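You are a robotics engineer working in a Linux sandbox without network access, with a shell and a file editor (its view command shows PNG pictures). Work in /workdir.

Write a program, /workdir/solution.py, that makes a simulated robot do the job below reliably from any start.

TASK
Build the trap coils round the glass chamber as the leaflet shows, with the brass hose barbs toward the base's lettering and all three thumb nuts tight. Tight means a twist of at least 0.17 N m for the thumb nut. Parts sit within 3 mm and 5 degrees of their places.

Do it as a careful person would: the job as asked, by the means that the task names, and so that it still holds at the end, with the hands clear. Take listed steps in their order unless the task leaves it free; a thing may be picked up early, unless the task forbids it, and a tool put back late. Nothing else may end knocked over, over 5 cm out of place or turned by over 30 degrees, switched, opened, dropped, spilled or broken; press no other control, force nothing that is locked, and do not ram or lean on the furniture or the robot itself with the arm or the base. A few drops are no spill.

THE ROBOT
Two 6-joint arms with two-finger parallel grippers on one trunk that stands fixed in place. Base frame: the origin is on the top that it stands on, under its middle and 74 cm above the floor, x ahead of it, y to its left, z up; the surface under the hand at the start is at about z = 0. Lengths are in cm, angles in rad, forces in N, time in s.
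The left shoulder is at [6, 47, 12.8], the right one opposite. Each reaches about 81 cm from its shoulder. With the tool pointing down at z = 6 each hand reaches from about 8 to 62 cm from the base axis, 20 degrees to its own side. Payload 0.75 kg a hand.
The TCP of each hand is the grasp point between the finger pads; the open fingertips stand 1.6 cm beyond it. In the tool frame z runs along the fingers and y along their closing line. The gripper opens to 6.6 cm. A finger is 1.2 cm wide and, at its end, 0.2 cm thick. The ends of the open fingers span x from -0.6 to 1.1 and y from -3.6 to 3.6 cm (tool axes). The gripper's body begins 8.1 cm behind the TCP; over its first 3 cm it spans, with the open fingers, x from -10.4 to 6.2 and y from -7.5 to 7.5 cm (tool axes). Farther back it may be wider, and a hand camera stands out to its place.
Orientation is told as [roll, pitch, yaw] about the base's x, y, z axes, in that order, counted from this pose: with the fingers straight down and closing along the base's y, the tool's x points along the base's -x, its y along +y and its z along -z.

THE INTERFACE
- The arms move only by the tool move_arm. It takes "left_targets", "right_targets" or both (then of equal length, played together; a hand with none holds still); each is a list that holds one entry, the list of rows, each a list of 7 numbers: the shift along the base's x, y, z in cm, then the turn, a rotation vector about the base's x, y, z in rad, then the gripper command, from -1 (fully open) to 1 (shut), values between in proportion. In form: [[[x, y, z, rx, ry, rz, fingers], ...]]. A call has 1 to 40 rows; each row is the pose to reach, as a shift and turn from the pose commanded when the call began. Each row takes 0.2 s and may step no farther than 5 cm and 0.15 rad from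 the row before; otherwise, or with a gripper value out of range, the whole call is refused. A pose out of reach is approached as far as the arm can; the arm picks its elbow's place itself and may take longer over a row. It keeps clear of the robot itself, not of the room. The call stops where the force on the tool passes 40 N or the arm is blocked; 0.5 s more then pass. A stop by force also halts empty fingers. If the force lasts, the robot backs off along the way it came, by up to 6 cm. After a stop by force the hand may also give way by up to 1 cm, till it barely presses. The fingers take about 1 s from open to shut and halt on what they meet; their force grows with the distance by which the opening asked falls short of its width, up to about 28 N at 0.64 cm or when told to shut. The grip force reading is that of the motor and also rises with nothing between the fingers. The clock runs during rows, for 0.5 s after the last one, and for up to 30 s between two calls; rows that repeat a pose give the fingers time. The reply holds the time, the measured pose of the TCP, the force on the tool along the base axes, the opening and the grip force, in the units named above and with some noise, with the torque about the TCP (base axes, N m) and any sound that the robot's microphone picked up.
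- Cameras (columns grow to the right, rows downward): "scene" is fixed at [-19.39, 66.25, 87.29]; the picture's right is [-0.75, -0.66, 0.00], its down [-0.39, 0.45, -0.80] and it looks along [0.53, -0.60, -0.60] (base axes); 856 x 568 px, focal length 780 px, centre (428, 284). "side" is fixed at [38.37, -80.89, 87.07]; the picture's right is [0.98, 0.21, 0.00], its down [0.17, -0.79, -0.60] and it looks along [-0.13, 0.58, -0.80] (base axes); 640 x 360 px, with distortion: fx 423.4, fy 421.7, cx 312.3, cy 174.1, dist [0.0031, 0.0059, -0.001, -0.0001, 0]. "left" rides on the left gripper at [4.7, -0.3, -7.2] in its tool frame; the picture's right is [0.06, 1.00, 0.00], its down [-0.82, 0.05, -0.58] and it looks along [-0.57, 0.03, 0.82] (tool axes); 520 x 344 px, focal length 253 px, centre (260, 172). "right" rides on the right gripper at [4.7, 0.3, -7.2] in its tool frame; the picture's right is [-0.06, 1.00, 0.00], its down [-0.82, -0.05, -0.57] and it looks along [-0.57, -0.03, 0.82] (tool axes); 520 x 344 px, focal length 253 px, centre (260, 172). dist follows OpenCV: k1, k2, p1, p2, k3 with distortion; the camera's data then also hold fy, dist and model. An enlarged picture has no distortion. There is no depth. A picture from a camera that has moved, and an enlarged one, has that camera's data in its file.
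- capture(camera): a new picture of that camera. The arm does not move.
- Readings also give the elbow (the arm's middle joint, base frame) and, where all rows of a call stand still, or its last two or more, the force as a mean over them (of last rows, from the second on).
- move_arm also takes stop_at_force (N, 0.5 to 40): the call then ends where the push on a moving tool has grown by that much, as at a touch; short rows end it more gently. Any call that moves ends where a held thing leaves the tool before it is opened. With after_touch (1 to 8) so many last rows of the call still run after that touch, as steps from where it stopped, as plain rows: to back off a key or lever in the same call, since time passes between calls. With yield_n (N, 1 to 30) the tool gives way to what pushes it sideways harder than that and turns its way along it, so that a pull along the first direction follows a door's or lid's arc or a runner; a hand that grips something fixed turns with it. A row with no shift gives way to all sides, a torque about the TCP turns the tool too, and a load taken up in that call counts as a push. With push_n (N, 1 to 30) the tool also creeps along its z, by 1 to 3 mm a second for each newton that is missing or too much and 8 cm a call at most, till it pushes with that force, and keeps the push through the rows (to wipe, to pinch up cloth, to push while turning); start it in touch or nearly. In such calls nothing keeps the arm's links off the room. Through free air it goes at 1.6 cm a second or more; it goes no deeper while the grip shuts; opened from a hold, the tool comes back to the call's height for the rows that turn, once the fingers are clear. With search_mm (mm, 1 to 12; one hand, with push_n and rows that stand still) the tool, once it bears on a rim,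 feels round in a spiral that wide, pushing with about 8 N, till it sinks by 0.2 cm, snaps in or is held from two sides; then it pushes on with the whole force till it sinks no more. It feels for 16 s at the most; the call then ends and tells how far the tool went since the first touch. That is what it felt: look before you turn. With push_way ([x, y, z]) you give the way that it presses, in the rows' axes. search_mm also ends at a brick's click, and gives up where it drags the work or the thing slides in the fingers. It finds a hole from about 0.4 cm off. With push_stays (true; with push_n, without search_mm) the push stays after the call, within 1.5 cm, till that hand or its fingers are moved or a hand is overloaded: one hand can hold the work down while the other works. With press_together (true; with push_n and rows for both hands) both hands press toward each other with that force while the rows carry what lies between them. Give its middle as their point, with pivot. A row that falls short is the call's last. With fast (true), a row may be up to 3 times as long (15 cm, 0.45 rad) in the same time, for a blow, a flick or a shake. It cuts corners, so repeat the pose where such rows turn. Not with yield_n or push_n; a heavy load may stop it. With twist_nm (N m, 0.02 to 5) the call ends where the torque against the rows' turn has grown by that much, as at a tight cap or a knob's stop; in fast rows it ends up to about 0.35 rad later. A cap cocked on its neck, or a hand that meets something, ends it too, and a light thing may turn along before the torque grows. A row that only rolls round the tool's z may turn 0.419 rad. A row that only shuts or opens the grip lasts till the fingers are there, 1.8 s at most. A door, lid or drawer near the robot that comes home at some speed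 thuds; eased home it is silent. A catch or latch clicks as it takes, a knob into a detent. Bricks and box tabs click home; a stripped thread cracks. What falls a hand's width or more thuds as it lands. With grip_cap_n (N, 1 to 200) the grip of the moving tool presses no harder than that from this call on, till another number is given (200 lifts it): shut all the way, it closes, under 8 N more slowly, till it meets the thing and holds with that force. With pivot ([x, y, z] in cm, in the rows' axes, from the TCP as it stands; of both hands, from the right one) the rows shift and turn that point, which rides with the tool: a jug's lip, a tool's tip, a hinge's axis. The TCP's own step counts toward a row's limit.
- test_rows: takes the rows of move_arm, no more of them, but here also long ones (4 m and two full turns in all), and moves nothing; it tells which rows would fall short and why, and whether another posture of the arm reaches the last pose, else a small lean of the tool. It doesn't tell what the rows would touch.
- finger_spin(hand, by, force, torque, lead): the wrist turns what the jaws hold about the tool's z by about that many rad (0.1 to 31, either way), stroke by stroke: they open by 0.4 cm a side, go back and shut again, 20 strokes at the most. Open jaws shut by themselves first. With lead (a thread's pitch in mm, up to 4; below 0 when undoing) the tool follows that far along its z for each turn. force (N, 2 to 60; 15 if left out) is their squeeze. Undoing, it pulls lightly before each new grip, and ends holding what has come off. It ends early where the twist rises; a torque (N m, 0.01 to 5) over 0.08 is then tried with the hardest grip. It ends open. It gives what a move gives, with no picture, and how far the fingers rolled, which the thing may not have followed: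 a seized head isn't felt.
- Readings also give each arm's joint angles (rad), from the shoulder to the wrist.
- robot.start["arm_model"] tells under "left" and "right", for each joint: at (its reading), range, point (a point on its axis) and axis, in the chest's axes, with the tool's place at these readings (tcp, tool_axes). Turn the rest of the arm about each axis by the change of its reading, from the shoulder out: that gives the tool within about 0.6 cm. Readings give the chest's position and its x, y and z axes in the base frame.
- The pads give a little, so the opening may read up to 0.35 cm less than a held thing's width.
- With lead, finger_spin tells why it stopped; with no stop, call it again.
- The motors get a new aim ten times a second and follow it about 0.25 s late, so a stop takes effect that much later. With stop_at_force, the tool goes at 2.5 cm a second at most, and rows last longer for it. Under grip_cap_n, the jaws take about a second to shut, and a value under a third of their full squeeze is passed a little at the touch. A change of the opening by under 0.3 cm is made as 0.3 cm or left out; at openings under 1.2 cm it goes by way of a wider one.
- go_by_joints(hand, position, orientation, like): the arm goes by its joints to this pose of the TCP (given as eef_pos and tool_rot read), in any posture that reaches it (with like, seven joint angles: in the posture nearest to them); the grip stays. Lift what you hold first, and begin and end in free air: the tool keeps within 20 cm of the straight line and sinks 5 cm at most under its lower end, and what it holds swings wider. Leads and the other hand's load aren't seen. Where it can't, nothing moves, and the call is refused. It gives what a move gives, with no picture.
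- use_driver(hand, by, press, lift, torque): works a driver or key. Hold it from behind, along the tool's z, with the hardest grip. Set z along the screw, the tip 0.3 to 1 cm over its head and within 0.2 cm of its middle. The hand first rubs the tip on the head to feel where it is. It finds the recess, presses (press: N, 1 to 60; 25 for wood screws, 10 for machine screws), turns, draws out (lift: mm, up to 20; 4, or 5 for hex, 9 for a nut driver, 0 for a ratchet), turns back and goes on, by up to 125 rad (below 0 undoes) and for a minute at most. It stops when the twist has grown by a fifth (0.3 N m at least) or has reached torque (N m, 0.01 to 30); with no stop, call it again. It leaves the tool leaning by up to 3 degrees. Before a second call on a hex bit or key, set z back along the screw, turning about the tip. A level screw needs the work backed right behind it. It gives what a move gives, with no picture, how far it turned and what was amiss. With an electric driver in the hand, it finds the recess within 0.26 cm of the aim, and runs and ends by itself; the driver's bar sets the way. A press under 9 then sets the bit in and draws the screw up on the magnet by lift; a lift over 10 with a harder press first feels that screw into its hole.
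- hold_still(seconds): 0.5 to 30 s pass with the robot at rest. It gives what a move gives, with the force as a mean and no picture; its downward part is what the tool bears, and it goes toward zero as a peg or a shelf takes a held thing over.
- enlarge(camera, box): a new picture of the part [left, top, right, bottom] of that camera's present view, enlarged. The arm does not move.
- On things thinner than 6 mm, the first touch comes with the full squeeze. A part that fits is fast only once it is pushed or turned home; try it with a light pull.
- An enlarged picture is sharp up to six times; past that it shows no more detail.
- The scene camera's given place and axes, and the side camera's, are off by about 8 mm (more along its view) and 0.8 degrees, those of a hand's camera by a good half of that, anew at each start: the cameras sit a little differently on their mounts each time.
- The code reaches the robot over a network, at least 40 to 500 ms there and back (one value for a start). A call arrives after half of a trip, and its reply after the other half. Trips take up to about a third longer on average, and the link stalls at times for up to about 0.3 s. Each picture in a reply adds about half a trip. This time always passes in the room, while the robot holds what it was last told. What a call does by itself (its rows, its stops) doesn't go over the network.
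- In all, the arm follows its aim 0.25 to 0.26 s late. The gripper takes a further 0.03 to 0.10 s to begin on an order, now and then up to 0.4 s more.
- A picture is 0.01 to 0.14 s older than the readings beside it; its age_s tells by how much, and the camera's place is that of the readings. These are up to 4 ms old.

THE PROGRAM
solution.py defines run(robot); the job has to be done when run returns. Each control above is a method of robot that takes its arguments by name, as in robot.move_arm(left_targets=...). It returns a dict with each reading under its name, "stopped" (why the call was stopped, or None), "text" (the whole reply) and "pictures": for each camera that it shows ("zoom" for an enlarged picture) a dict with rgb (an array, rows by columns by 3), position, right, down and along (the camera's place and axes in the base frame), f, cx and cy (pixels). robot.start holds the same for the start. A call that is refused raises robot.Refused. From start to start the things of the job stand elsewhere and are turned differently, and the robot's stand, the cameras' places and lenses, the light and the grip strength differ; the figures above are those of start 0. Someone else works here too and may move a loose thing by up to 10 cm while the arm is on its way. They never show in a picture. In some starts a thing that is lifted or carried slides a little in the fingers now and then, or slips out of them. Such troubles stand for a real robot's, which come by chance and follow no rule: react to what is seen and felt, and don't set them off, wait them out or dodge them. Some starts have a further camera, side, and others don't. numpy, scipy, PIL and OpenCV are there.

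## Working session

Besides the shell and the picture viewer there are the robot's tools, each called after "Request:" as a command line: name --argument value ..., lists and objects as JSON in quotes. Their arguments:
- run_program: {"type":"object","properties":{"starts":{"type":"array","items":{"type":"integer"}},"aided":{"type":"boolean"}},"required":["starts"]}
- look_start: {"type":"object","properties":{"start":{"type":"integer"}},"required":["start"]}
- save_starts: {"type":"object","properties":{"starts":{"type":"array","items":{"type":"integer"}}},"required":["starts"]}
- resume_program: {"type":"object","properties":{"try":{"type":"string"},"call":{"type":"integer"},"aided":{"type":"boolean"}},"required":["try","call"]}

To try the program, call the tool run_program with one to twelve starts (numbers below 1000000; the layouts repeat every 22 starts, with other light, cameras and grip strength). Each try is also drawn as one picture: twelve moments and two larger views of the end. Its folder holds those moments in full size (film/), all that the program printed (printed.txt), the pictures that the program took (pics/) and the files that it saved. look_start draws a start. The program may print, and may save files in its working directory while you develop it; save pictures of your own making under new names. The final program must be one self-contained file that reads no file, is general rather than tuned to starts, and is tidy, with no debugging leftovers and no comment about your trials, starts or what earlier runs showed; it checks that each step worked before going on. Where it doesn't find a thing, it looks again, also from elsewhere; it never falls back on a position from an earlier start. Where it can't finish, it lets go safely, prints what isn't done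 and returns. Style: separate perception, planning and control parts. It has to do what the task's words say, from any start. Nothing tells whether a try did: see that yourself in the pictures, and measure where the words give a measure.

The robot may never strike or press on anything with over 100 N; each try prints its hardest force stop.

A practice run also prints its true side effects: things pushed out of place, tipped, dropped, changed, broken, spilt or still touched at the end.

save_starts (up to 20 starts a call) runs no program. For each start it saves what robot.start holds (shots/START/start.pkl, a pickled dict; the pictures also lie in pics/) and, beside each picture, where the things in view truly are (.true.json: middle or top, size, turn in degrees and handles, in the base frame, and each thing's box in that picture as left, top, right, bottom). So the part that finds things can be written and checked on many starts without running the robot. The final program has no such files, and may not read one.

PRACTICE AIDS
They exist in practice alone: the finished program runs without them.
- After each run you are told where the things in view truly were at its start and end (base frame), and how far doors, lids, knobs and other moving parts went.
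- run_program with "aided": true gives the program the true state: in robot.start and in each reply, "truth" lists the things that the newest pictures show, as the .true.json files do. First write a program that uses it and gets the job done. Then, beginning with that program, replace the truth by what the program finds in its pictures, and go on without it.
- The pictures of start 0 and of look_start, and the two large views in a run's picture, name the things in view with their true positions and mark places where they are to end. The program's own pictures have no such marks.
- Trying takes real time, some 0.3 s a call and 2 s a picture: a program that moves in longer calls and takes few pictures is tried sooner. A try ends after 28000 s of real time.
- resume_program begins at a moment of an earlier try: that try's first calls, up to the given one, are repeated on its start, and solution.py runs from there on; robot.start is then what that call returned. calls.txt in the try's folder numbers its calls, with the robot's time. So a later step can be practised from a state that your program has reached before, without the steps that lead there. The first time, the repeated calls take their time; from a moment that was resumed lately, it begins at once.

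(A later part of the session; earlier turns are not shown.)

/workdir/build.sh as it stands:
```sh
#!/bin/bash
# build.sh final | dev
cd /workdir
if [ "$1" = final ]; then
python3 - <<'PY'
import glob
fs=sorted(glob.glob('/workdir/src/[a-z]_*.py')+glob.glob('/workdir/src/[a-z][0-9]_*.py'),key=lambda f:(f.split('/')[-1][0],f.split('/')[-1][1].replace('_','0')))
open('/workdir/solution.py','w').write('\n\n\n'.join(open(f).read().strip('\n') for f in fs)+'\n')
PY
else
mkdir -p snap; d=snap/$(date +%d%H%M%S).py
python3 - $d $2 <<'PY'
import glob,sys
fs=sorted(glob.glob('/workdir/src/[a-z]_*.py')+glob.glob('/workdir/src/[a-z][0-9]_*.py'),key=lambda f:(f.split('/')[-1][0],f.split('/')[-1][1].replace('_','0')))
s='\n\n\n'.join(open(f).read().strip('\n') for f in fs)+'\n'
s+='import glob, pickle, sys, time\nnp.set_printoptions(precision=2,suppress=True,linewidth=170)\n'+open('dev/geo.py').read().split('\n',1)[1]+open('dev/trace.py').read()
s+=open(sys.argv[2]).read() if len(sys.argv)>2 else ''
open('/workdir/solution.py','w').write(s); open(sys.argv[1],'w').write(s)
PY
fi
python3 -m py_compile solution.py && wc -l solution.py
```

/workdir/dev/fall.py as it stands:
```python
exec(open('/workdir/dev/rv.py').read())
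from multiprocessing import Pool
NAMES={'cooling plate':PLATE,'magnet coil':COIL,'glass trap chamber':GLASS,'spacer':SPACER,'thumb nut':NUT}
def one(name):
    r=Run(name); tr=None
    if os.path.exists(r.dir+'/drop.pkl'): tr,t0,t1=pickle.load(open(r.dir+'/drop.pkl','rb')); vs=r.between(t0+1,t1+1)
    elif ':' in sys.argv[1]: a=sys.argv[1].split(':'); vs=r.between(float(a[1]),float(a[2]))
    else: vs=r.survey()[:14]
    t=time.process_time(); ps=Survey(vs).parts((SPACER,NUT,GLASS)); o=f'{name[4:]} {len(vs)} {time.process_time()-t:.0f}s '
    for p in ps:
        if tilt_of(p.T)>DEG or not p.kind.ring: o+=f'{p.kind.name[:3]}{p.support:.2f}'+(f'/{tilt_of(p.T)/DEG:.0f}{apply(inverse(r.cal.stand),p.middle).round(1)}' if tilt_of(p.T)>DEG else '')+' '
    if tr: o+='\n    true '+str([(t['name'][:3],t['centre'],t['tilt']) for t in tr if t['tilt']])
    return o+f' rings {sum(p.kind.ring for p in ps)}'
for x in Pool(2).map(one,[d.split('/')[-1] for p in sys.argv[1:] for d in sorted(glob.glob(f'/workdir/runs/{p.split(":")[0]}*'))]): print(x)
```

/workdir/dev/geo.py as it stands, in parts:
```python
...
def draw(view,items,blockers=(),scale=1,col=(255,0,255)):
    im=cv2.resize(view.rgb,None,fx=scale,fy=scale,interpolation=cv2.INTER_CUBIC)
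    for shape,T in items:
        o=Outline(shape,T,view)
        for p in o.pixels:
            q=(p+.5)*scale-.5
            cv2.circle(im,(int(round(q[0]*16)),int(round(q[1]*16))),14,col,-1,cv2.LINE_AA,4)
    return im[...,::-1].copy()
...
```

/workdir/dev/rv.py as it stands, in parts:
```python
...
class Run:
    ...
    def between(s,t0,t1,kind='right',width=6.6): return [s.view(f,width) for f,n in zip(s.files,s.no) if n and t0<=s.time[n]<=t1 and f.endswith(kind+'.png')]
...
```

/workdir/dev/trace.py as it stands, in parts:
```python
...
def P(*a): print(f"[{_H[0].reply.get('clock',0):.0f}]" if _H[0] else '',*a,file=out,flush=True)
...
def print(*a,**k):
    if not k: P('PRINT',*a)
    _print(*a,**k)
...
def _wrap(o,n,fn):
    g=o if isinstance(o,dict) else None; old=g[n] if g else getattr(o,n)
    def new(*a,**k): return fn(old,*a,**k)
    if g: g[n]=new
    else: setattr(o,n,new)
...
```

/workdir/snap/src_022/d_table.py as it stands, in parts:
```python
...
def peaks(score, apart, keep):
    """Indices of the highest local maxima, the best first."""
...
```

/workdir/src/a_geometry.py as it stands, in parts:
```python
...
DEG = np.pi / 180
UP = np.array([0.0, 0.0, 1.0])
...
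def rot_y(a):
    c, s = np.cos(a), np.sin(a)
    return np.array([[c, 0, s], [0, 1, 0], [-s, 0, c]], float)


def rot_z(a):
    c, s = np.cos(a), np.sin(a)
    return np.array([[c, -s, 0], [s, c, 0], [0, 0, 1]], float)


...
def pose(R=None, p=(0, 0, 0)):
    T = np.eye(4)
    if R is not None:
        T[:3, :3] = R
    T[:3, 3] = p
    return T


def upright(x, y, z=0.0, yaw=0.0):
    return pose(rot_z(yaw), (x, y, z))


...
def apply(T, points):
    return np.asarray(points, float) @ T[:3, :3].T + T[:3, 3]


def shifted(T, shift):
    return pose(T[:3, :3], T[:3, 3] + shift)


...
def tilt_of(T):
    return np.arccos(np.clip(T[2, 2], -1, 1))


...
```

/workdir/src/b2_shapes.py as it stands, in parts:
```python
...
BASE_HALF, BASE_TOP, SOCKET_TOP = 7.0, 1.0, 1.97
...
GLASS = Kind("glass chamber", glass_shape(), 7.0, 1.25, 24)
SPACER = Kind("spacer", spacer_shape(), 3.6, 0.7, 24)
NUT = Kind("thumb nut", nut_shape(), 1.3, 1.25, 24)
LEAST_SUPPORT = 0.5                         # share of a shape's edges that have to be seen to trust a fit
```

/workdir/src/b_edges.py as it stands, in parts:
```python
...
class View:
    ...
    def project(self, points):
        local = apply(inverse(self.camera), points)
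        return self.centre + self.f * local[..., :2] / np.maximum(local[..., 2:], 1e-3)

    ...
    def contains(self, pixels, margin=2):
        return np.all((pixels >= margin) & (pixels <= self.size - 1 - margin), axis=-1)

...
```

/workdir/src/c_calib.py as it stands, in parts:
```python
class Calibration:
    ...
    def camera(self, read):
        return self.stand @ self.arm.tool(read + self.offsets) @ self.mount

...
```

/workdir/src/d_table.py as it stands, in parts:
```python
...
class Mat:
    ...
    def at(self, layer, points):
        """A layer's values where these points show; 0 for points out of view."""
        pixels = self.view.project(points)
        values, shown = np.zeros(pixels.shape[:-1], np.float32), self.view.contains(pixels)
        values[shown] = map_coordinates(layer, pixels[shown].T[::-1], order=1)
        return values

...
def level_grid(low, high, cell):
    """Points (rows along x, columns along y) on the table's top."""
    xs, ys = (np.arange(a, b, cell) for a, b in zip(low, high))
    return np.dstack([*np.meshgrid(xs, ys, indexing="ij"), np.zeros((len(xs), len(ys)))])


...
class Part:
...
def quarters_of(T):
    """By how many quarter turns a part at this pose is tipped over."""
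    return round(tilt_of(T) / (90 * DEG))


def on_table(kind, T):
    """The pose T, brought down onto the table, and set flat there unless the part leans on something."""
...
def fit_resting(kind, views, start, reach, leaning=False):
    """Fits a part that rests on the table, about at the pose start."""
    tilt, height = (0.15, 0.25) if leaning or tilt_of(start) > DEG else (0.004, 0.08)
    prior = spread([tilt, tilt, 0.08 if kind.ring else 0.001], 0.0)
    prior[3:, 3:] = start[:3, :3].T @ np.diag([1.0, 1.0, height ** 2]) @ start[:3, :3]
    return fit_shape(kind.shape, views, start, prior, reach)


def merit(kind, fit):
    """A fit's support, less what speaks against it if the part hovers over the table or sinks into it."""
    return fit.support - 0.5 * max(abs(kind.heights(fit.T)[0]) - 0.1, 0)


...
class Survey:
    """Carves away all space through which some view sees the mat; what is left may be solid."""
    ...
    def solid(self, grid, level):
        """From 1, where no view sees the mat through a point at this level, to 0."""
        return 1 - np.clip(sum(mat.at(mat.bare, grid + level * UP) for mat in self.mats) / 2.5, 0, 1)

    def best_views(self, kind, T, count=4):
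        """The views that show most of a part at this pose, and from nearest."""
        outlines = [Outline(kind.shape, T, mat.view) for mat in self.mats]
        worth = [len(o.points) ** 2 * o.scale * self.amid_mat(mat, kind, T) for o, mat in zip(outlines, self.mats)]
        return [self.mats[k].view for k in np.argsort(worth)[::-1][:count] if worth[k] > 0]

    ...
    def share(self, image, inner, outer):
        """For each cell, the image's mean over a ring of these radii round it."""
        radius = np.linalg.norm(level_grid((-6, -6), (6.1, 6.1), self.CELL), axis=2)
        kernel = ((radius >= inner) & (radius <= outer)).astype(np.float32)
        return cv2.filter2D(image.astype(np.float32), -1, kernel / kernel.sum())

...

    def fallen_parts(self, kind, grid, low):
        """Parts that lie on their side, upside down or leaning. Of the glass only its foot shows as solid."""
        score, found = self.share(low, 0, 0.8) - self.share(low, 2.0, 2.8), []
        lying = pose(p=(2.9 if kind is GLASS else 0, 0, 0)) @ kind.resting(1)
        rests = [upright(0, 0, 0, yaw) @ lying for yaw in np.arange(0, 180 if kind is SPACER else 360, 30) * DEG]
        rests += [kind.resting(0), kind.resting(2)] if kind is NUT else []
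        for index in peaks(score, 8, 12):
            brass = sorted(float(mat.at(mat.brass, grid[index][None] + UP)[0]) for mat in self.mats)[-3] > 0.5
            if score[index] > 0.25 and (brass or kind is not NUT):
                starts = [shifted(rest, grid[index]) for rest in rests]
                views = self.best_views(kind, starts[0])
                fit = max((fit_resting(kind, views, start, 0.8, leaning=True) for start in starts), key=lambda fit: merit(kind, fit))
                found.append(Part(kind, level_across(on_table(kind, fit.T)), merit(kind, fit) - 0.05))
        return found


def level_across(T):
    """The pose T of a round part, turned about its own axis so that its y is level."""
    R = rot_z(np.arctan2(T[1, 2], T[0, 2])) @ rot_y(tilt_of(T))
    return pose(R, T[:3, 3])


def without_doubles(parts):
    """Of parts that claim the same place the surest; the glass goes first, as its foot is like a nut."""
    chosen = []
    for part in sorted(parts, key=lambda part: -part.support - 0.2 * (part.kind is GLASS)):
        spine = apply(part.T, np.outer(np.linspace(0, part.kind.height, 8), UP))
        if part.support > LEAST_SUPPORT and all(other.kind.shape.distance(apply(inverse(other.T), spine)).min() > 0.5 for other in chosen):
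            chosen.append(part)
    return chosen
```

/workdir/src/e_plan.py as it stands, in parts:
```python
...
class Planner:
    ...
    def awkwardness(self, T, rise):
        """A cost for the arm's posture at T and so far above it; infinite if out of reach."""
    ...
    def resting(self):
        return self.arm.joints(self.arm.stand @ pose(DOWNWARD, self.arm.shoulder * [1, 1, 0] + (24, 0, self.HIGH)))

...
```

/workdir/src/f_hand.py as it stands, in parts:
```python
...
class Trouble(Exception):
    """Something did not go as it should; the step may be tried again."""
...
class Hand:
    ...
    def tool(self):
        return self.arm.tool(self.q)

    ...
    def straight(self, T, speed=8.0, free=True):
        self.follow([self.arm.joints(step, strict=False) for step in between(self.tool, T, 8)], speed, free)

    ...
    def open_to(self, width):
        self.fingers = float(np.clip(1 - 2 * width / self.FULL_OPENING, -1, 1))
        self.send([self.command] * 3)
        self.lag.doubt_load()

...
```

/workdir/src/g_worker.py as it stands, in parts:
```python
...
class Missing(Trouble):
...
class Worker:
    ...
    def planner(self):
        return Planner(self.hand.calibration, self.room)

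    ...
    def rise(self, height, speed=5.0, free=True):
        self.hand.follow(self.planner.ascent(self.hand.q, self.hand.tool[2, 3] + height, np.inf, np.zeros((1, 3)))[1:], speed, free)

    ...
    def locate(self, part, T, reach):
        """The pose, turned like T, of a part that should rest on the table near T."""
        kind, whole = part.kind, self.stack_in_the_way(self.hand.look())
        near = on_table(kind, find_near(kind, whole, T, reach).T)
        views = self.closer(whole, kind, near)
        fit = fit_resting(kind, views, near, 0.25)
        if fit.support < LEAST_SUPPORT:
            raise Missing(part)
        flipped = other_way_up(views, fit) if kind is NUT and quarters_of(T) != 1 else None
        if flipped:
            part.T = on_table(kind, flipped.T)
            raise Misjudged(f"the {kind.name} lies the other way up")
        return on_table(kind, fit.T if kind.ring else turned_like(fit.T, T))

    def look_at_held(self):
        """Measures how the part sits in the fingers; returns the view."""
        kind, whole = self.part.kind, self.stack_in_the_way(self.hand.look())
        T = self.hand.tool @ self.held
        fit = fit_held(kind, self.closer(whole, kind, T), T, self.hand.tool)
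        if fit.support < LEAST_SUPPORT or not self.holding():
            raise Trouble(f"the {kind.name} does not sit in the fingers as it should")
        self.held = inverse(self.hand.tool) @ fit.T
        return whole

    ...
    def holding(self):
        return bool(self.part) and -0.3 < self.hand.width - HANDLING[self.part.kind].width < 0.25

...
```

```bash
cd /workdir && for s in 3 7 14 19; do echo == $s; grep -E "LOOK_ROUND|MAP|PRINT|TRUTH" runs/024_start$s/out.txt | cut -c1-230 | head -14; done; cat dev/trace.py
```

```text
== 3
[0] LOOK_ROUND right
[70] MAP thu0.94[  0. -30.] thu0.81[10. -8.] coo0.81[-22.   5.] coi0.81[  9. -16.] coi0.80[ 7. 14.] thu0.80[-12. -30.] coo0.79[-10. -19.] gla0.77[ 14. -32.] spa0.72[-6. 22.] spa0.69[17. 25.] spa0.68[ 2. 35.] spa0.51[ 1. 40.]
[127] MAP thu0.92[  0. -30.] coo0.89[-22.   5.] coo0.89[-10. -19.] coi0.88[ 7. 14.] thu0.86[-12. -30.] thu0.85[10. -8.] spa0.84[-6. 22.] coi0.80[  9. -16.] gla0.77[ 14. -32.] spa0.72[17. 25.] spa0.66[ 2. 36.]
[194] PRINT lower coil: the coil is not where it was seen
[210] LOOK_ROUND right
[269] MAP thu0.91[  0. -30.] coo0.87[-10. -19.] thu0.82[-12. -30.] thu0.81[10. -8.] coi0.81[  9. -16.] gla0.76[ 14. -32.] coi0.74[11. 23.] spa0.71[-6. 22.] spa0.63[ 2. 36.] spa0.57[17. 25.]
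[359] TRUTH [('glass ', array([ 15.2, -36.5,   1.2]), 93)]
[359] PRINT glass chamber: injected drop
[372] LOOK_ROUND right
[431] MAP thu0.92[ -0. -30.] coo0.88[-10. -19.] thu0.80[-12. -30.] thu0.80[10. -8.] coi0.75[11. 23.] spa0.75[-6. 22.] spa0.66[ 2. 36.] spa0.65[17. 25.]
[431] PRINT glass chamber: no glass chamber is to be seen on the table
[452] LOOK_ROUND right
[511] MAP thu0.88[  0. -30.] coo0.88[-10. -19.] thu0.83[-12. -30.] thu0.83[10. -8.] spa0.80[-6. 22.] coi0.76[11. 22.] spa0.71[17. 25.] spa0.66[ 2. 36.]
[511] PRINT glass chamber: no glass chamber is to be seen on the table
== 7
[0] LOOK_ROUND right
[80] MAP thu0.89[ -0. -16.] coo0.88[ -6. -28.] spa0.86[-23.  20.] coi0.84[ 6. 22.] thu0.83[-17.  -5.] thu0.82[-7. 10.] coo0.81[-14.  20.] spa0.79[ 9. 12.] coi0.78[ 13. -33.] spa0.76[-16.   6.] gla0.66[-0. 12.]
[144] MAP spa0.91[ 9. 12.] thu0.91[-7. 10.] coo0.90[ -6. -28.] thu0.88[ -0. -16.] coi0.87[ 6. 22.] thu0.87[-17.  -5.] spa0.86[-23.  20.] coo0.82[-14.  20.] coi0.81[ 13. -33.] spa0.81[-16.   6.] gla0.74[-0. 12.]
[330] TRUTH [('glass ', array([-30.2,  28.2,   1.4]), 93)]
[330] PRINT glass chamber: injected drop
[346] LOOK_ROUND right
[416] MAP thu0.90[-17.  -5.] coo0.90[ -6. -28.] thu0.88[-7. 10.] spa0.87[-16.   6.] thu0.87[ -0. -16.] spa0.86[-23.  20.] spa0.84[ 9. 12.] coi0.77[ 13. -33.]
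[416] PRINT glass chamber: no glass chamber is to be seen on the table
[441] LOOK_ROUND right
[509] MAP thu0.94[ -0. -16.] thu0.91[-17.  -5.] coo0.91[ -6. -28.] spa0.90[ 9. 12.] spa0.85[-23.  20.] thu0.85[-7. 10.] spa0.83[-16.   6.] coi0.77[ 13. -33.] gla0.63[ 4. 45.]/90
[526] LOOK_ROUND left
[608] MAP thu0.94[ -0. -16.] thu0.91[-17.  -5.] coo0.91[ -6. -28.] spa0.90[ 9. 12.] spa0.85[-23.  20.] thu0.85[-7. 10.] spa0.83[-16.   6.] coi0.77[ 13. -33.] gla0.63[ 4. 45.]/90
[654] MAP thu0.94[ -0. -16.] thu0.91[-17.  -5.] coo0.91[ -6. -28.] spa0.90[ 9. 12.] spa0.85[-23.  20.] thu0.85[-7. 10.] spa0.83[-16.   6.] coi0.77[ 13. -33.] gla0.63[ 4. 45.]/90
[674] PRINT glass chamber: the glass chamber is not where it was seen
== 14
[0] LOOK_ROUND right
[79] MAP coo0.88[-14. -11.] coi0.77[  8. -28.] coo0.74[-15.  17.] spa0.73[-16.   5.] thu0.71[  4. -17.] gla0.71[ 19. -28.] thu0.62[-15. -26.] spa0.62[-0. 27.] spa0.60[-8. 32.] thu0.55[-12. -31.] coi0.54[ 8. 17.]
[141] MAP thu0.90[  4. -17.] coo0.89[-14. -11.] coi0.89[ 8. 17.] thu0.84[-12. -31.] thu0.83[-15. -26.] coo0.82[-15.  17.] spa0.82[-8. 32.] spa0.80[-16.   5.] coi0.80[  8. -28.] gla0.79[ 20. -28.] spa0.77[-1. 27.]
[175] PRINT lower cooling plate: stopped in row 6 (right hand): the held thing left the tool; the commanded pose is now the measured one
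[192] LOOK_ROUND right
[258] MAP coi0.88[ 8. 17.] spa0.88[-1. 27.] coo0.88[-14. -11.] thu0.87[  4. -17.] spa0.87[-16.   5.] thu0.84[-12. -31.] coo0.83[-16.  18.] coi0.82[  8. -28.] thu0.81[-15. -26.] gla0.79[ 20. -28.] spa0.72[-8. 32.]
[419] PRINT glass chamber: stopped in row 10 (right hand): the held thing left the tool; the commanded pose is now the measured one
[434] LOOK_ROUND right
[501] MAP coo0.89[-14. -11.] spa0.88[-16.   5.] coi0.88[ 8. 17.] spa0.88[-1. 27.] thu0.86[  4. -17.] thu0.83[-12. -31.] thu0.76[-15. -26.] spa0.58[-8. 32.]
[501] PRINT glass chamber: no glass chamber is to be seen on the table
[523] LOOK_ROUND right
[589] MAP thu0.90[  4. -17.] spa0.89[-16.   5.] coo0.88[-14. -11.] spa0.85[-8. 32.] thu0.82[-12. -31.] coi0.81[ 8. 17.] spa0.80[-1. 27.] thu0.78[-15. -26.] gla0.57[ 4. 45.]/90 gla0.51[ 19. -26.]/90
[606] LOOK_ROUND left
[686] MAP thu0.90[  4. -17.] spa0.89[-16.   5.] coo0.88[-14. -11.] spa0.85[-8. 32.] thu0.82[-12. -31.] coi0.81[ 8. 17.] spa0.80[-1. 27.] thu0.78[-15. -26.] gla0.57[ 4. 45.]/90 gla0.51[ 19. -26.]/90
== 19
[0] LOOK_ROUND right
[71] MAP spa0.68[-4. 32.] coi0.68[10. 15.] thu0.67[  3. -15.] thu0.63[ 11. -24.] coo0.61[-5. 19.] coo0.58[-23.  -2.] coi0.56[ 25. -32.] thu0.55[ -3. -22.] gla0.51[-13. -34.]
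[128] MAP thu0.90[ -3. -22.] thu0.90[ 11. -24.] coi0.89[10. 16.] spa0.89[-23.  19.] coo0.89[-23.  -2.] thu0.88[  3. -14.] spa0.86[-2.  8.] coo0.81[-5. 19.] spa0.79[-4. 33.] gla0.71[-13. -34.] coi0.71[ 26. -32.]
[262] TRUTH [('glass ', array([-13.8, -37.6,   1.6]), 93)]
[262] PRINT glass chamber: injected drop
[277] LOOK_ROUND right
[337] MAP thu0.86[ -3. -22.] thu0.86[ 11. -24.] spa0.86[-23.  19.] coo0.80[-5. 19.] thu0.79[  3. -14.] spa0.77[-2.  8.] spa0.75[-4. 33.] coi0.61[ 26. -32.]
[337] PRINT glass chamber: no glass chamber is to be seen on the table
[361] LOOK_ROUND right
[420] MAP thu0.87[ -3. -22.] spa0.86[-4. 33.] thu0.85[  3. -14.] thu0.84[ 11. -24.] spa0.83[-23.  19.] coo0.82[-5. 19.] spa0.73[-2.  8.] coi0.72[ 26. -32.] thu0.63[ 4. 44.]/90
[420] PRINT glass chamber: no glass chamber is to be seen on the table
[442] LOOK_ROUND right
[501] MAP thu0.87[ -3. -22.] thu0.87[ 11. -24.] spa0.83[-23.  19.] thu0.82[  3. -14.] coo0.80[-5. 19.] spa0.72[-2.  8.] spa0.71[-4. 33.] coi0.65[ 26. -32.]
[501] PRINT glass chamber: no glass chamber is to be seen on the table
# development wrappers: logging and overlays
out=open('out.txt','w'); _t0=time.time(); _H=[None]
def P(*a): print(f"[{_H[0].reply.get('clock',0):.0f}]" if _H[0] else '',*a,file=out,flush=True)
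_print=print
def print(*a,**k):
    if not k: P('PRINT',*a)
    _print(*a,**k)
_N=[0]
def _save(kind,views,f,tag):
    _N[0]+=1; v=views[-1]; cv2.imwrite(f'd{_N[0]:03d}_{tag}.jpg',draw(v,[(kind.shape,f.T)])); return f'd{_N[0]}'
def _wrap(o,n,fn):
    g=o if isinstance(o,dict) else None; old=g[n] if g else getattr(o,n)
    def new(*a,**k): return fn(old,*a,**k)
    if g: g[n]=new
    else: setattr(o,n,new)
G_=globals()
def _held(old,kind,views,T,tool):
    f=old(kind,views,T,tool); d=difference(T,f.T); P('  held',f'{f.support:.2f}',int(f.count),d[:3]/DEG,d[3:],'at',f.T[:3,3],f'tilt {tilt_of(f.T)/DEG:.1f} w',_H[0].width,_save(kind,views,f,'held')); return f
_wrap(G_,'fit_held',_held)
def _st(old,kind,views,T,lifts):
    f=old(kind,views,T,lifts); P('  stacked',f'{f.support:.2f}',int(f.count),f.T[:3,3]-T[:3,3],f'z {f.T[2,3]:.2f} tilt {tilt_of(f.T)/DEG:.1f}',_save(kind,views,f,'stk')); return f
_wrap(G_,'fit_stacked',_st)
_last=[None]
def _fs(old,kind,views,start,reach,leaning=False):
    f=old(kind,views,start,reach,leaning)
    if not leaning: _last[0]=(views,f)
    return f
_wrap(G_,'fit_resting',_fs)
def _loc(old,self,part,T,reach):
    kind=part.kind
    try: return old(self,part,T,reach)
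    finally:
        views,f=_last[0]; P('  locate',f'{f.support:.2f}',int(f.count),f.T[:3,3],'moved',f.T[:2,3]-T[:2,3],f'{wrap(yaw_of(f.T)-yaw_of(T))/DEG:.1f} tilt {tilt_of(f.T)/DEG:.0f} low {kind.heights(f.T)[0]:.2f}',_save(kind,views,f,'loc'))
_wrap(Worker,'locate',_loc)
def _sb(old,views,doubt):
    f=old(views,doubt); d=difference(np.eye(4),f.T); P('  sight',f'{f.support:.2f}',int(f.count),d[:3]/DEG,d[3:],'tip',apply(f.T,ROD_TOP*UP)-ROD_TOP*UP); return f
_wrap(G_,'sight_base',_sb)
_nn=[0]
def _nudge(old,self,T,focus,tol,free=True):
    _nn[0]+=1; r=old(self,T,focus,tol,free)
    if not free: m=self.miss(T,focus,np.ones(6)); P('  push miss',m[:3]/DEG,m[3:],'F',self.reply[self.side+'_contact_force'])
    return r
_wrap(Hand,'nudge',_nudge)
def _str(old,self,T,speed=8.,free=True):
    r=old(self,T,speed,free)
    if not free: m=self.miss(T,np.zeros(3),np.ones(6)); P('  slide miss',m[:3]/DEG,m[3:],'F',self.reply[self.side+'_contact_force'])
    return r
_wrap(Hand,'straight',_str)
def _settle(old,self,T,focus,tol,tries=14):
    _nn[0]=0; r=old(self,T,focus,tol,tries); m=self.miss(T,focus,np.ones(6))
    if not r or _nn[0]>5: P('  settle',r,_nn[0],m[:3]/DEG,m[3:])
    return r
_wrap(Hand,'settle',_settle)
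def _take(old,self,reply): old(self,reply); _H[0]=self
_wrap(Hand,'take',_take)
def _wt(old,self,plan):
    T=plan.start@plan.grip.T; P('TAKE',self.hand.side,plan.part.kind.name,plan.start[:2,3],f'cost {plan.cost:.2f} lean {np.arcsin(T[2,0])/DEG:.0f}','part in tool',inverse(plan.grip.T)[:3,3],'q',(self.hand.arm.joints(T)/DEG).round(),'end',plan.end[:3,3]); return old(self,plan)
_wrap(Worker,'take',_wt)
def _tr(old,self,q):
    old(self,q); d=difference(self.hand.arm.tool(q),self.hand.tool)
    if np.linalg.norm(d[3:])>.7: P('  travel short',d[:3]/DEG,d[3:],self.hand.reply['text'][:150].replace('\n',' '))
_wrap(Worker,'travel',_tr)
def _mt(old,self):
    old(self); P('MAP',*[f'{p.kind.name[:3]}{p.support:.2f}{p.T[:2,3].round()}'+(f'/{tilt_of(p.T)/DEG:.0f}' if tilt_of(p.T)>DEG else '') for p in self.loose])
    pickle.dump(dict(start=_ROB[0].start,values=[w.hand.calibration.values for w in(self.main,self.helper)],stand=self.main.hand.calibration.given_stand,field=self.room.field.astype(np.float16),lag=(self.main.hand.lag.state,self.main.hand.lag.covariance)),open('state.pkl','wb'))
_wrap(Build,'map_room',_mt)
_tw=[]
def _tl(old,self): r=old(self); _tw.append(r); return r
_wrap(Worker,'turn_a_little',_tl)
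def _op(old,self,w):
    if _tw: P('  twists',np.array(_tw),'w',self.width,'grip',self.reply[self.side+'_finger_force']); _tw.clear()
    return old(self,w)
_wrap(Hand,'open_to',_op)
def _send(old,self,*a,**k):
    try: return old(self,*a,**k)
    except Stopped as e: P('  STOP',str(e)[:90],self.tool[:3,3],self.reply[self.side+'_contact_force']); raise
_wrap(Hand,'send',_send)
for _n in('run_down','tighten','set_down','back_off','look_round','enter'):
    _wrap(Worker,_n,lambda old,self,*a,_n=_n,**k:(P(_n.upper(),self.hand.side),old(self,*a,**k))[1])
# ---- checkpoints
class Counted:
    def __init__(s,robot,n=0,start=None): s._r=robot; s.n=n; s.start=start or robot.start; s.Refused=robot.Refused
    def __getattr__(s,k):
        f=getattr(s._r,k)
        def g(*a,**kw):
            s.n+=1; return f(*a,**kw)
        return g
_ROB=[None]
class _Pk(pickle.Pickler):
    def persistent_id(s,o):
        if o is _ROB[0]: return 'robot'
        if isinstance(o,View): return 'view'
        if isinstance(o,(Kind,type,Shape)):
            for k,v in G_.items():
                if v is o: return 'g:'+k
        if isinstance(o,dict) and 'text' in o and 'clock' in o: return 'reply'
        if isinstance(o,np.ndarray) and o.size>90000 and o.dtype==float: return ('h',o.astype(np.float16))
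class _Un(pickle.Unpickler):
    def persistent_load(s,p):
        if isinstance(p,tuple): return p[1].astype(float)
        return _ROB[0] if p=='robot' else None if p=='view' else _ROB[0]._r.start if p=='reply' else G_[p[2:]]
import gzip
_B=[None]
def checkpoint(label):
    with gzip.open(f'ck_{_ROB[0].n}.pkl','wb',1) as f: _Pk(f).dump((_B[0],{k:v for k,v in _ROB[0].start.items() if k!='pictures'}))
    P('CK',_ROB[0].n,label)
def restore(robot,run,n):
    _ROB[0]=Counted(robot,n)
    b,st=_Un(gzip.open(f'/workdir/runs/{run}/ck_{n}.pkl')).load(); _ROB[0].start=st; _B[0]=b; _H[0]=b.main.hand
    for w in (b.main,b.helper): w.views=[]
    return b
_wrap(Build,'do_step',lambda old,self,seat:(_B.__setitem__(0,self),checkpoint(seat.name),old(self,seat))[2])
_wrap(Worker,'tighten',lambda old,self,*a:(checkpoint('tighten') if _B[0] else 0,old(self,*a))[1])
_run=run
def run(robot):
    _ROB[0]=Counted(robot)
    try: _run(_ROB[0])
    finally: P('END calls',_ROB[0].n,'cpu',round(time.process_time()))
```

```bash
cd /workdir && cat > dev/lyg.py <<'E'
exec(open('/workdir/dev/rv.py').read())
CASES={'024_start3':(372,431,(49.2,-54.7)),'024_start7':(346,416,(10.3,12.3)),'024_start14':(434,501,(52.1,-41.8)),'024_start19':(277,337,(20.9,-55.9))}
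def truth(name):
    r=Run(name); t0,t1,p=CASES[name]
    return r,r.between(t0+1,t1+1),p
if __name__=='__main__':
  rows=[]
  for name in CASES:
    r,vs,p=truth(name); 
    w=apply(r.cal.stand,[*p,1.2]); print(name,w.round(1),len(vs))
    cr=[]
    for v in vs:
        px=v.project(w[None])[0]
        if v.contains(px,25) and (w-v.camera[:3,3])@v.camera[:3,2]>0:
            d=np.linalg.norm(w-v.camera[:3,3]); h=int(7*v.f/d)
            c=cv2.getRectSubPix(v.rgb,(2*h,2*h),tuple(map(float,px))); cr.append((d,cv2.resize(c,(240,240),interpolation=cv2.INTER_CUBIC)))
    cr=[c for d,c in sorted(cr,key=lambda x:x[0])][:5]; cr+=[np.zeros((240,240,3),np.uint8)]*(5-len(cr)); rows.append(np.hstack(cr))
  cv2.imwrite('pics/lyg.png',np.vstack(rows)[...,::-1])
E
python3 dev/lyg.py
```

```text
024_start3 [ 15.2 -36.5   1.2] 14
024_start7 [-23.8  31.    1.4] 14
024_start14 [ 16.6 -21.3   1.2] 14
024_start19 [-13.8 -37.6   1.6] 14
```

View /workdir/pics/lyg.png

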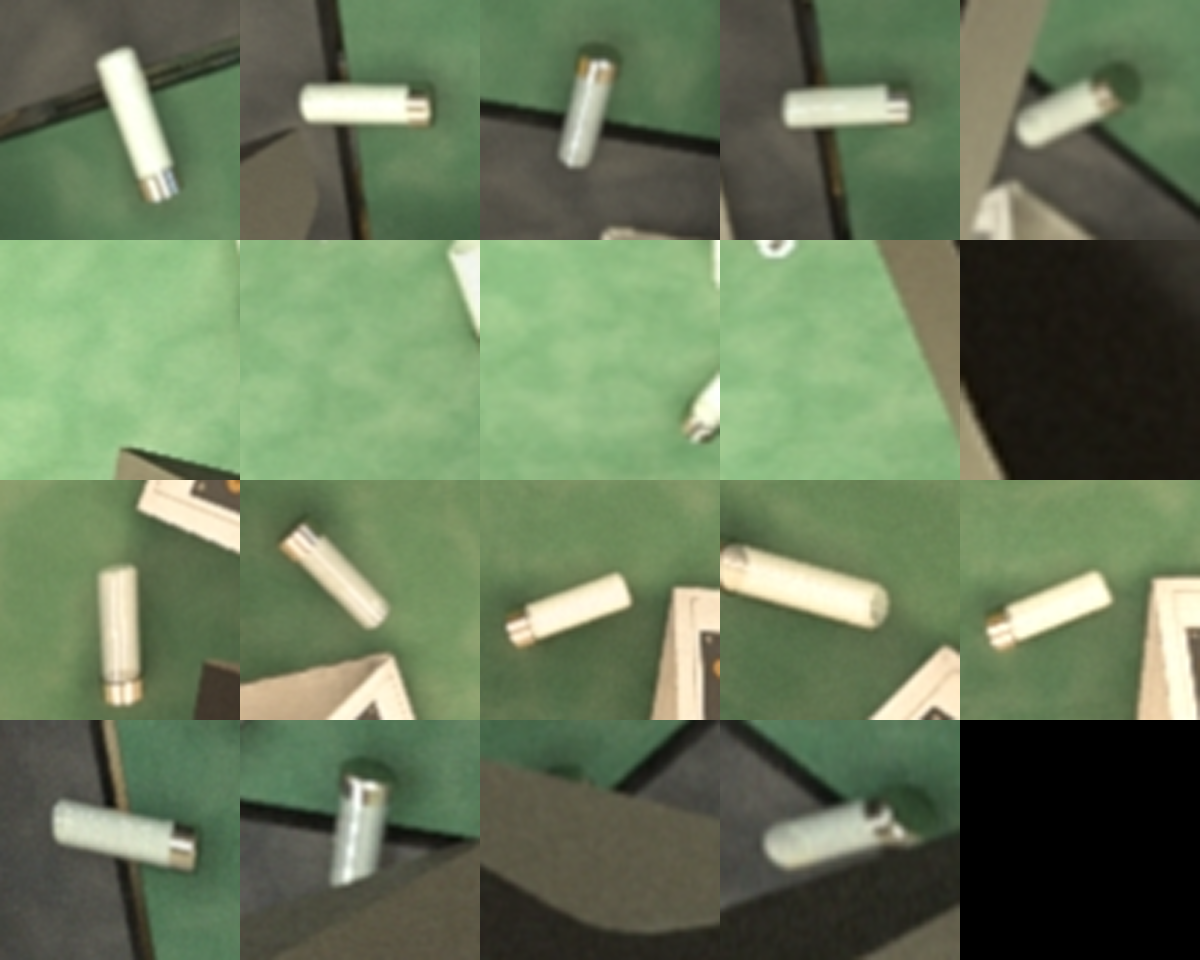

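```bash
cd /workdir && python3 - <<'E'
import re
p='src/d_table.py'; s=open(p).read()
old=s[s.index('    def fallen_parts(self, kind, grid, low):'):s.index('def level_across')]
new='''    def fallen_parts(self, kind, grid, low):
        """Parts that lie on their side, upside down or leaning."""
        found = []
        for starts in self.fallen_nut_starts(grid, low) if kind is NUT else self.lying_starts(kind, grid, low):
            views = self.best_views(kind, starts[0])
            fit = max((fit_resting(kind, views, start, 0.8, leaning=True) for start in starts), key=lambda fit: merit(kind, fit))
            found.append(Part(kind, level_across(on_table(kind, fit.T)), merit(kind, fit) - 0.05))
        return found

    def lying_starts(self, kind, grid, low):
        """For each bar of about the part's length, the poses in which the part might lie there."""
        offsets, yaws, scores = level_grid((-6, -6), (6.1, 6.1), self.CELL), np.arange(0, 180, 15) * DEG, []
        for yaw in yaws:
            out = np.max(np.abs(offsets @ rot_z(yaw))[..., :2] - (kind.height / 2, kind.radius), axis=2)
            inside, border = out < -0.3, (out > 0.4) & (out < 1.2)
            scores.append(cv2.filter2D(low, -1, inside / inside.sum() - border / border.sum()))
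        scores = np.array(scores)
        for index in peaks(scores.max(axis=0), 10, 10):
            column = scores[:, index[0], index[1]]
            if column.max() > 0.3:
                ends = [(0, 0)] if kind is SPACER else itertools.product((0, np.pi), (0, -0.6))    # the glass's foot mirrors the mat
                yield [upright(*grid[index][:2], 0, yaws[column.argmax()] + turn) @ upright(along, 0) @ kind.resting(1) for turn, along in ends]

    def fallen_nut_starts(self, grid, low):
        """For each small patch of brass, the poses in which a nut might rest there."""
        score = self.share(low, 0, 0.8) - self.share(low, 2.0, 2.8)
        rests = [upright(0, 0, 0, yaw) @ NUT.resting(1) for yaw in np.arange(0, 360, 30) * DEG] + [NUT.resting(0), NUT.resting(2)]
        for index in peaks(score, 8, 12):
            if score[index] > 0.25 and sorted(float(mat.at(mat.brass, grid[index][None] + UP)[0]) for mat in self.mats)[-3] > 0.5:
                yield [shifted(rest, grid[index]) for rest in rests]


'''
s=s.replace(old,new); open(p,'w').write(s)
E
head -3 dev/geo.py; ./build.sh final >/dev/null; for a in 024_start3:372:431 024_start7:346:416 024_start7:441:509 024_start14:434:501 024_start14:523:589 024_start19:277:337 024_start19:361:420; do python3 dev/fall.py $a; done; python3 dev/fall.py 023
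```

```text
exec(open('/workdir/dev/lib.py').read())
def draw(view,items,blockers=(),scale=1,col=(255,0,255)):
    im=cv2.resize(view.rgb,None,fx=scale,fy=scale,interpolation=cv2.INTER_CUBIC)
start3 15 7s thu0.92 thu0.82 thu0.80 spa0.75 spa0.68 spa0.66  rings 2
start7 15 7s thu0.90 thu0.90 spa0.87 thu0.87 spa0.86 spa0.86 gla0.56/90[3.2 9.5 1.1]  rings 2
start7 15 8s thu0.94 spa0.93 thu0.91 thu0.88 spa0.85 spa0.83 thu0.74/90[37.5 25.9  1.2] gla0.54/90[3.2 9.5 1.1]  rings 2
start14 14 6s spa0.88 spa0.88 thu0.87 thu0.83 thu0.76 spa0.58  rings 2
start14 13 6s spa0.89 thu0.89 thu0.87 spa0.85 thu0.80 spa0.80 thu0.71/90[40.7 23.9  1.8]  rings 2
start19 15 7s thu0.86 thu0.86 spa0.86 thu0.79 spa0.77 spa0.75  rings 2
start19 14 8s thu0.87 spa0.86 thu0.85 thu0.84 spa0.83 spa0.73 thu0.63/90[37.2 26.1  0.6]  rings 2
start0 14 7s thu0.89 spa0.84 thu0.82 spa0.81 thu0.81 spa0.60/90[ 51.5 -17.6   1. ] 
    true [('gla', [29.3, -27.0, 1.8], 81), ('spa', [50.8, -18.3, 0.7], 90), ('thu', [44.4, -55.6, 0.7], 180)] rings 4
start11 14 7s thu0.88 thu0.83 spa0.83 gla0.72 spa0.72/90[31.2 -2.4  0.5] thu0.67 spa0.60/90[35.9 -8.3  0.5] thu0.57/90[40.  26.1  1.1] 
    true [('spa', [34.7, -7.8, 0.7], 90), ('spa', [29.9, -2.0, 0.7], 90), ('thu', [48.1, -24.5, 0.7], 180)] rings 4
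start3 14 7s thu0.91 thu0.82 gla0.77 thu0.72/21[ 50.6 -28.3   0.8] spa0.68/90[25.   5.   0.5] spa0.64 spa0.57/90[47.   5.   0.6] 
    true [('spa', [26.4, 4.6, 0.7], 90), ('spa', [48.3, 4.5, 0.7], 90), ('thu', [51.7, -28.9, 0.9], 28)] rings 4
start7 14 7s thu0.89 thu0.87 thu0.86 spa0.86 gla0.71 spa0.64/90[ 9.9 -9.8  0.5] spa0.61/90[ 45.9 -12.5   0.7] 
    true [('spa', [10.5, -9.8, 0.7], 90), ('spa', [46.6, -12.5, 0.7], 90)] rings 4
```

```bash
cd /workdir && cat > dev/lyg2.py <<'E'
exec(open('/workdir/dev/lyg.py').read().split("if __name__")[0])
CASES['024_start7']=(441,509,(10.3,12.3))
rows=[]
for name in CASES:
    r,vs,p=truth(name); w=apply(r.cal.stand,[*p,1.2]); S=Survey(vs)
    grid = level_grid((-S.REACH,) * 2, (S.REACH,) * 2, S.CELL); low=S.solid(grid,.5); low[np.abs(grid).max(axis=2) < BASE_HALF + 0.1] = 0
    i,j=((w[:2]+S.REACH)/S.CELL).astype(int); crop=cv2.resize((low[i-35:i+35,j-35:j+35]*255).astype(np.uint8),(240,240)); ims=[np.dstack([crop]*3)]
    best=None
    for starts in S.lying_starts(GLASS,grid,low):
        m=apply(starts[0],GLASS.middle)
        if np.linalg.norm(m-w)<6:
            views=S.best_views(GLASS,starts[0])
            for st in starts:
                f=fit_resting(GLASS,views,st,.8,leaning=True); print(name,m.round(1),len(views),f'{f.support:.2f} {merit(GLASS,f):.2f} tilt {tilt_of(f.T)/DEG:.0f}',apply(f.T,GLASS.middle).round(1),w.round(1))
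                if best is None or f.support>best[0].support: best=(f,views)
    if best:
        for v in best[1]:
            im=draw(v,[(GLASS.shape,best[0].T)],scale=3); px=v.project(w[None])[0]; h=int(3*6*v.f/np.linalg.norm(w-v.camera[:3,3]))
            ims.append(cv2.resize(cv2.getRectSubPix(im,(2*h,2*h),tuple(map(float,px*3))),(240,240)))
    ims+=[np.zeros((240,240,3),np.uint8)]*(5-len(ims)); rows.append(np.hstack(ims))
cv2.imwrite('pics/lyg.png',np.vstack(rows))
E
python3 dev/lyg2.py
```

```text
024_start14 [ 17.6 -23.    1.2] 4 0.47 0.45 tilt 93 [ 17.4 -23.1   1. ] [ 16.6 -21.3   1.2]
024_start14 [ 17.6 -23.    1.2] 4 0.47 0.47 tilt 93 [ 17.4 -23.1   1. ] [ 16.6 -21.3   1.2]
024_start14 [ 17.6 -23.    1.2] 4 0.40 0.38 tilt 87 [ 17.4 -23.3   1.3] [ 16.6 -21.3   1.2]
024_start14 [ 17.6 -23.    1.2] 4 0.37 0.29 tilt 89 [ 17.3 -22.9   1. ] [ 16.6 -21.3   1.2]
```

View /workdir/pics/lyg.png

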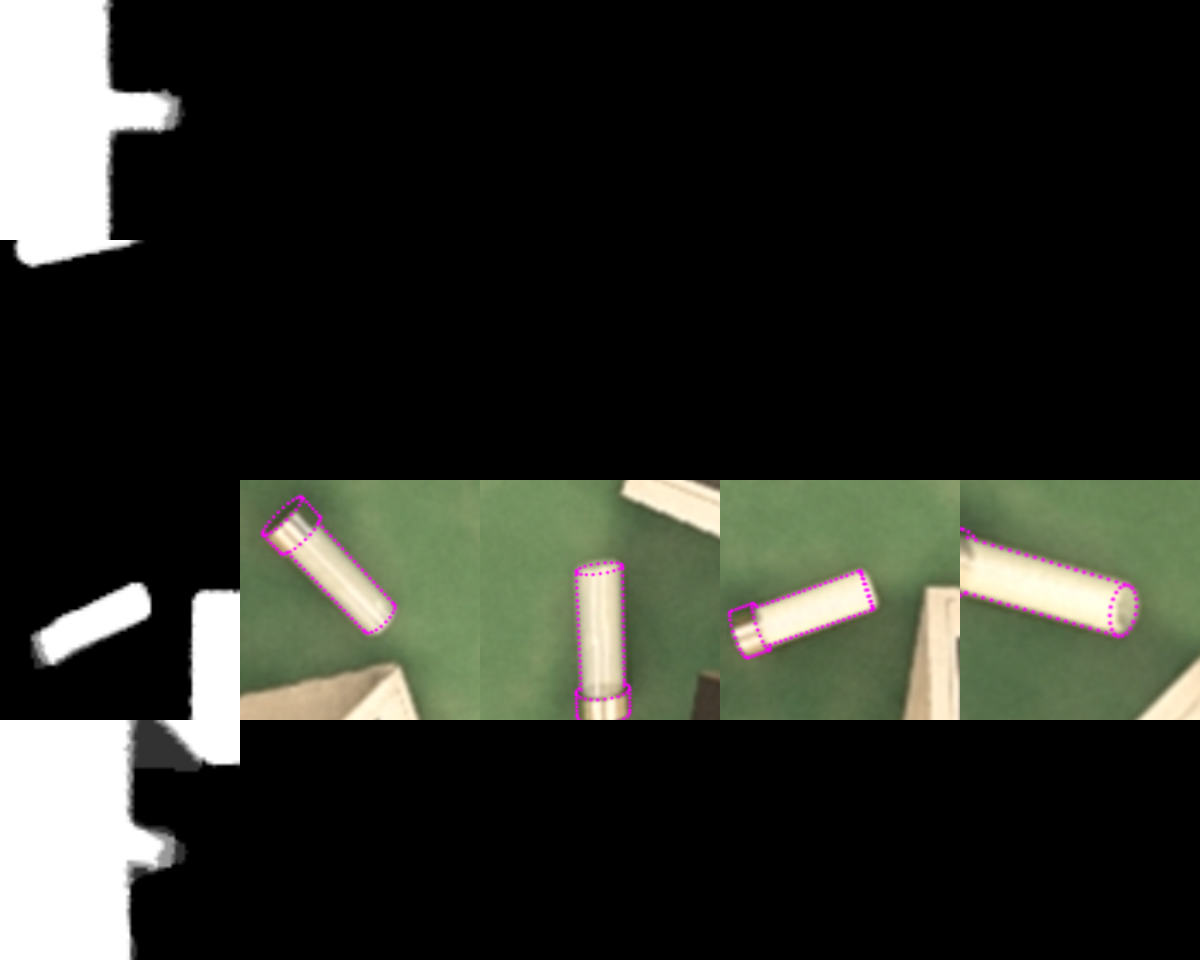

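```bash
cd /workdir && python3 - <<'E'
p='src/d_table.py'; s=open(p).read()
s=s.replace('''def merit(kind, fit):
    """A fit's support, less what speaks against it if the part hovers over the table or sinks into it."""
    return fit.support - 0.5''','''def credit(kind, fit):
    """A fit's support, with an allowance for a tipped glass chamber, whose polished foot mirrors the mat."""
    return fit.support + 0.15 * (kind is GLASS and quarters_of(fit.T) == 1)


def merit(kind, fit):
    """A fit's credit, less what speaks against it if the part hovers over the table or sinks into it."""
    return credit(kind, fit) - 0.5''')
s=s.replace("((0, np.pi), (0, -0.6))    # the glass's foot mirrors the mat","((0, np.pi), (0, -0.6))")
open(p,'w').write(s)
p='src/g_worker.py'; s=open(p).read()
s=s.replace('''        if fit.support < LEAST_SUPPORT:
            raise Missing(part)''','''        if credit(kind, fit) < LEAST_SUPPORT:
            raise Missing(part)''')
s=s.replace('''        if fit.support < LEAST_SUPPORT or not self.holding():''','''        if credit(kind, fit) < LEAST_SUPPORT or not self.holding():''')
open(p,'w').write(s)
E
./build.sh final; for a in 024_start7:346:416 024_start14:434:501 024_start14:523:589; do python3 dev/fall.py $a; done
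cat > dev/exp_inj.py <<'E'
_inj={}
def _inject(old,self,seat,end):
    if _inj.get(seat.kind):
        tilt,h=_inj[seat.kind].pop(0); self.rise(h)
        if tilt:
            Ts=[self.hand.tool@pose(rot_y(s*tilt*DEG)) for s in(1,-1)]
            T=min(Ts,key=lambda T:self.planner.awkwardness(T,0)+.2*np.linalg.norm((T@self.held)[:2,3]+5*(T@self.held)[:2,2])); self.hand.straight(T)
        self.hand.open_to(5); self.rise(3)
        r=self.hand.robot.capture(camera='scene'); P('TRUTH',[(t['name'][:6],apply(self.hand.calibration.stand,t['centre']).round(1),t['tilt']) for t in r.get('truth',[]) if t['tilt']])
        raise Trouble('injected drop')
    return old(self,seat,end)
_wrap(Worker,'stack',_inject)
def _notight(old,self,seat): return 0.
_wrap(Worker,'tighten',_notight); _wrap(Worker,'run_down',_notight)
def _conf(old,self,part):
    r=self.hand.robot.capture(camera='scene'); P('  TRUTH',[(t['name'][:6],apply(self.hand.calibration.stand,t['centre']).round(1),t['tilt']) for t in r.get('truth',[]) if np.linalg.norm(apply(self.hand.calibration.stand,t['centre'])-part.middle)<4],'believed',part.middle,f'{tilt_of(part.T)/DEG:.0f}')
    return old(self,part)
_wrap(Worker,'confirm',_conf)
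_run2=run
def run(robot):
    k=_WHICH(robot)
    _inj.update(k); _run2(robot)
E
cat dev/exp_inj.py > dev/exp_a.py; echo "_WHICH=lambda robot:{SPACER:[(15,1),(0,7)],NUT:[(25,5),(35,4),(25,7)]}" >> dev/exp_a.py; ./build.sh dev dev/exp_a.py
```

```text
2062 solution.py
start7 15 6s thu0.90 thu0.90 spa0.87 thu0.87 spa0.86 spa0.86 gla0.71/90[3.2 9.5 1.1] gla0.56/81[ 52.8 -34.1   1.8]  rings 2
start14 14 6s spa0.88 spa0.88 thu0.87 thu0.83 thu0.76 spa0.58 gla0.56/90[ 52.8 -43.4   1.3]  rings 2
start14 13 6s spa0.89 thu0.89 thu0.87 spa0.85 thu0.80 spa0.80 thu0.71/90[40.7 23.9  1.8] gla0.57/90[ 52.8 -43.4   1.3]  rings 2
2239 solution.py
```

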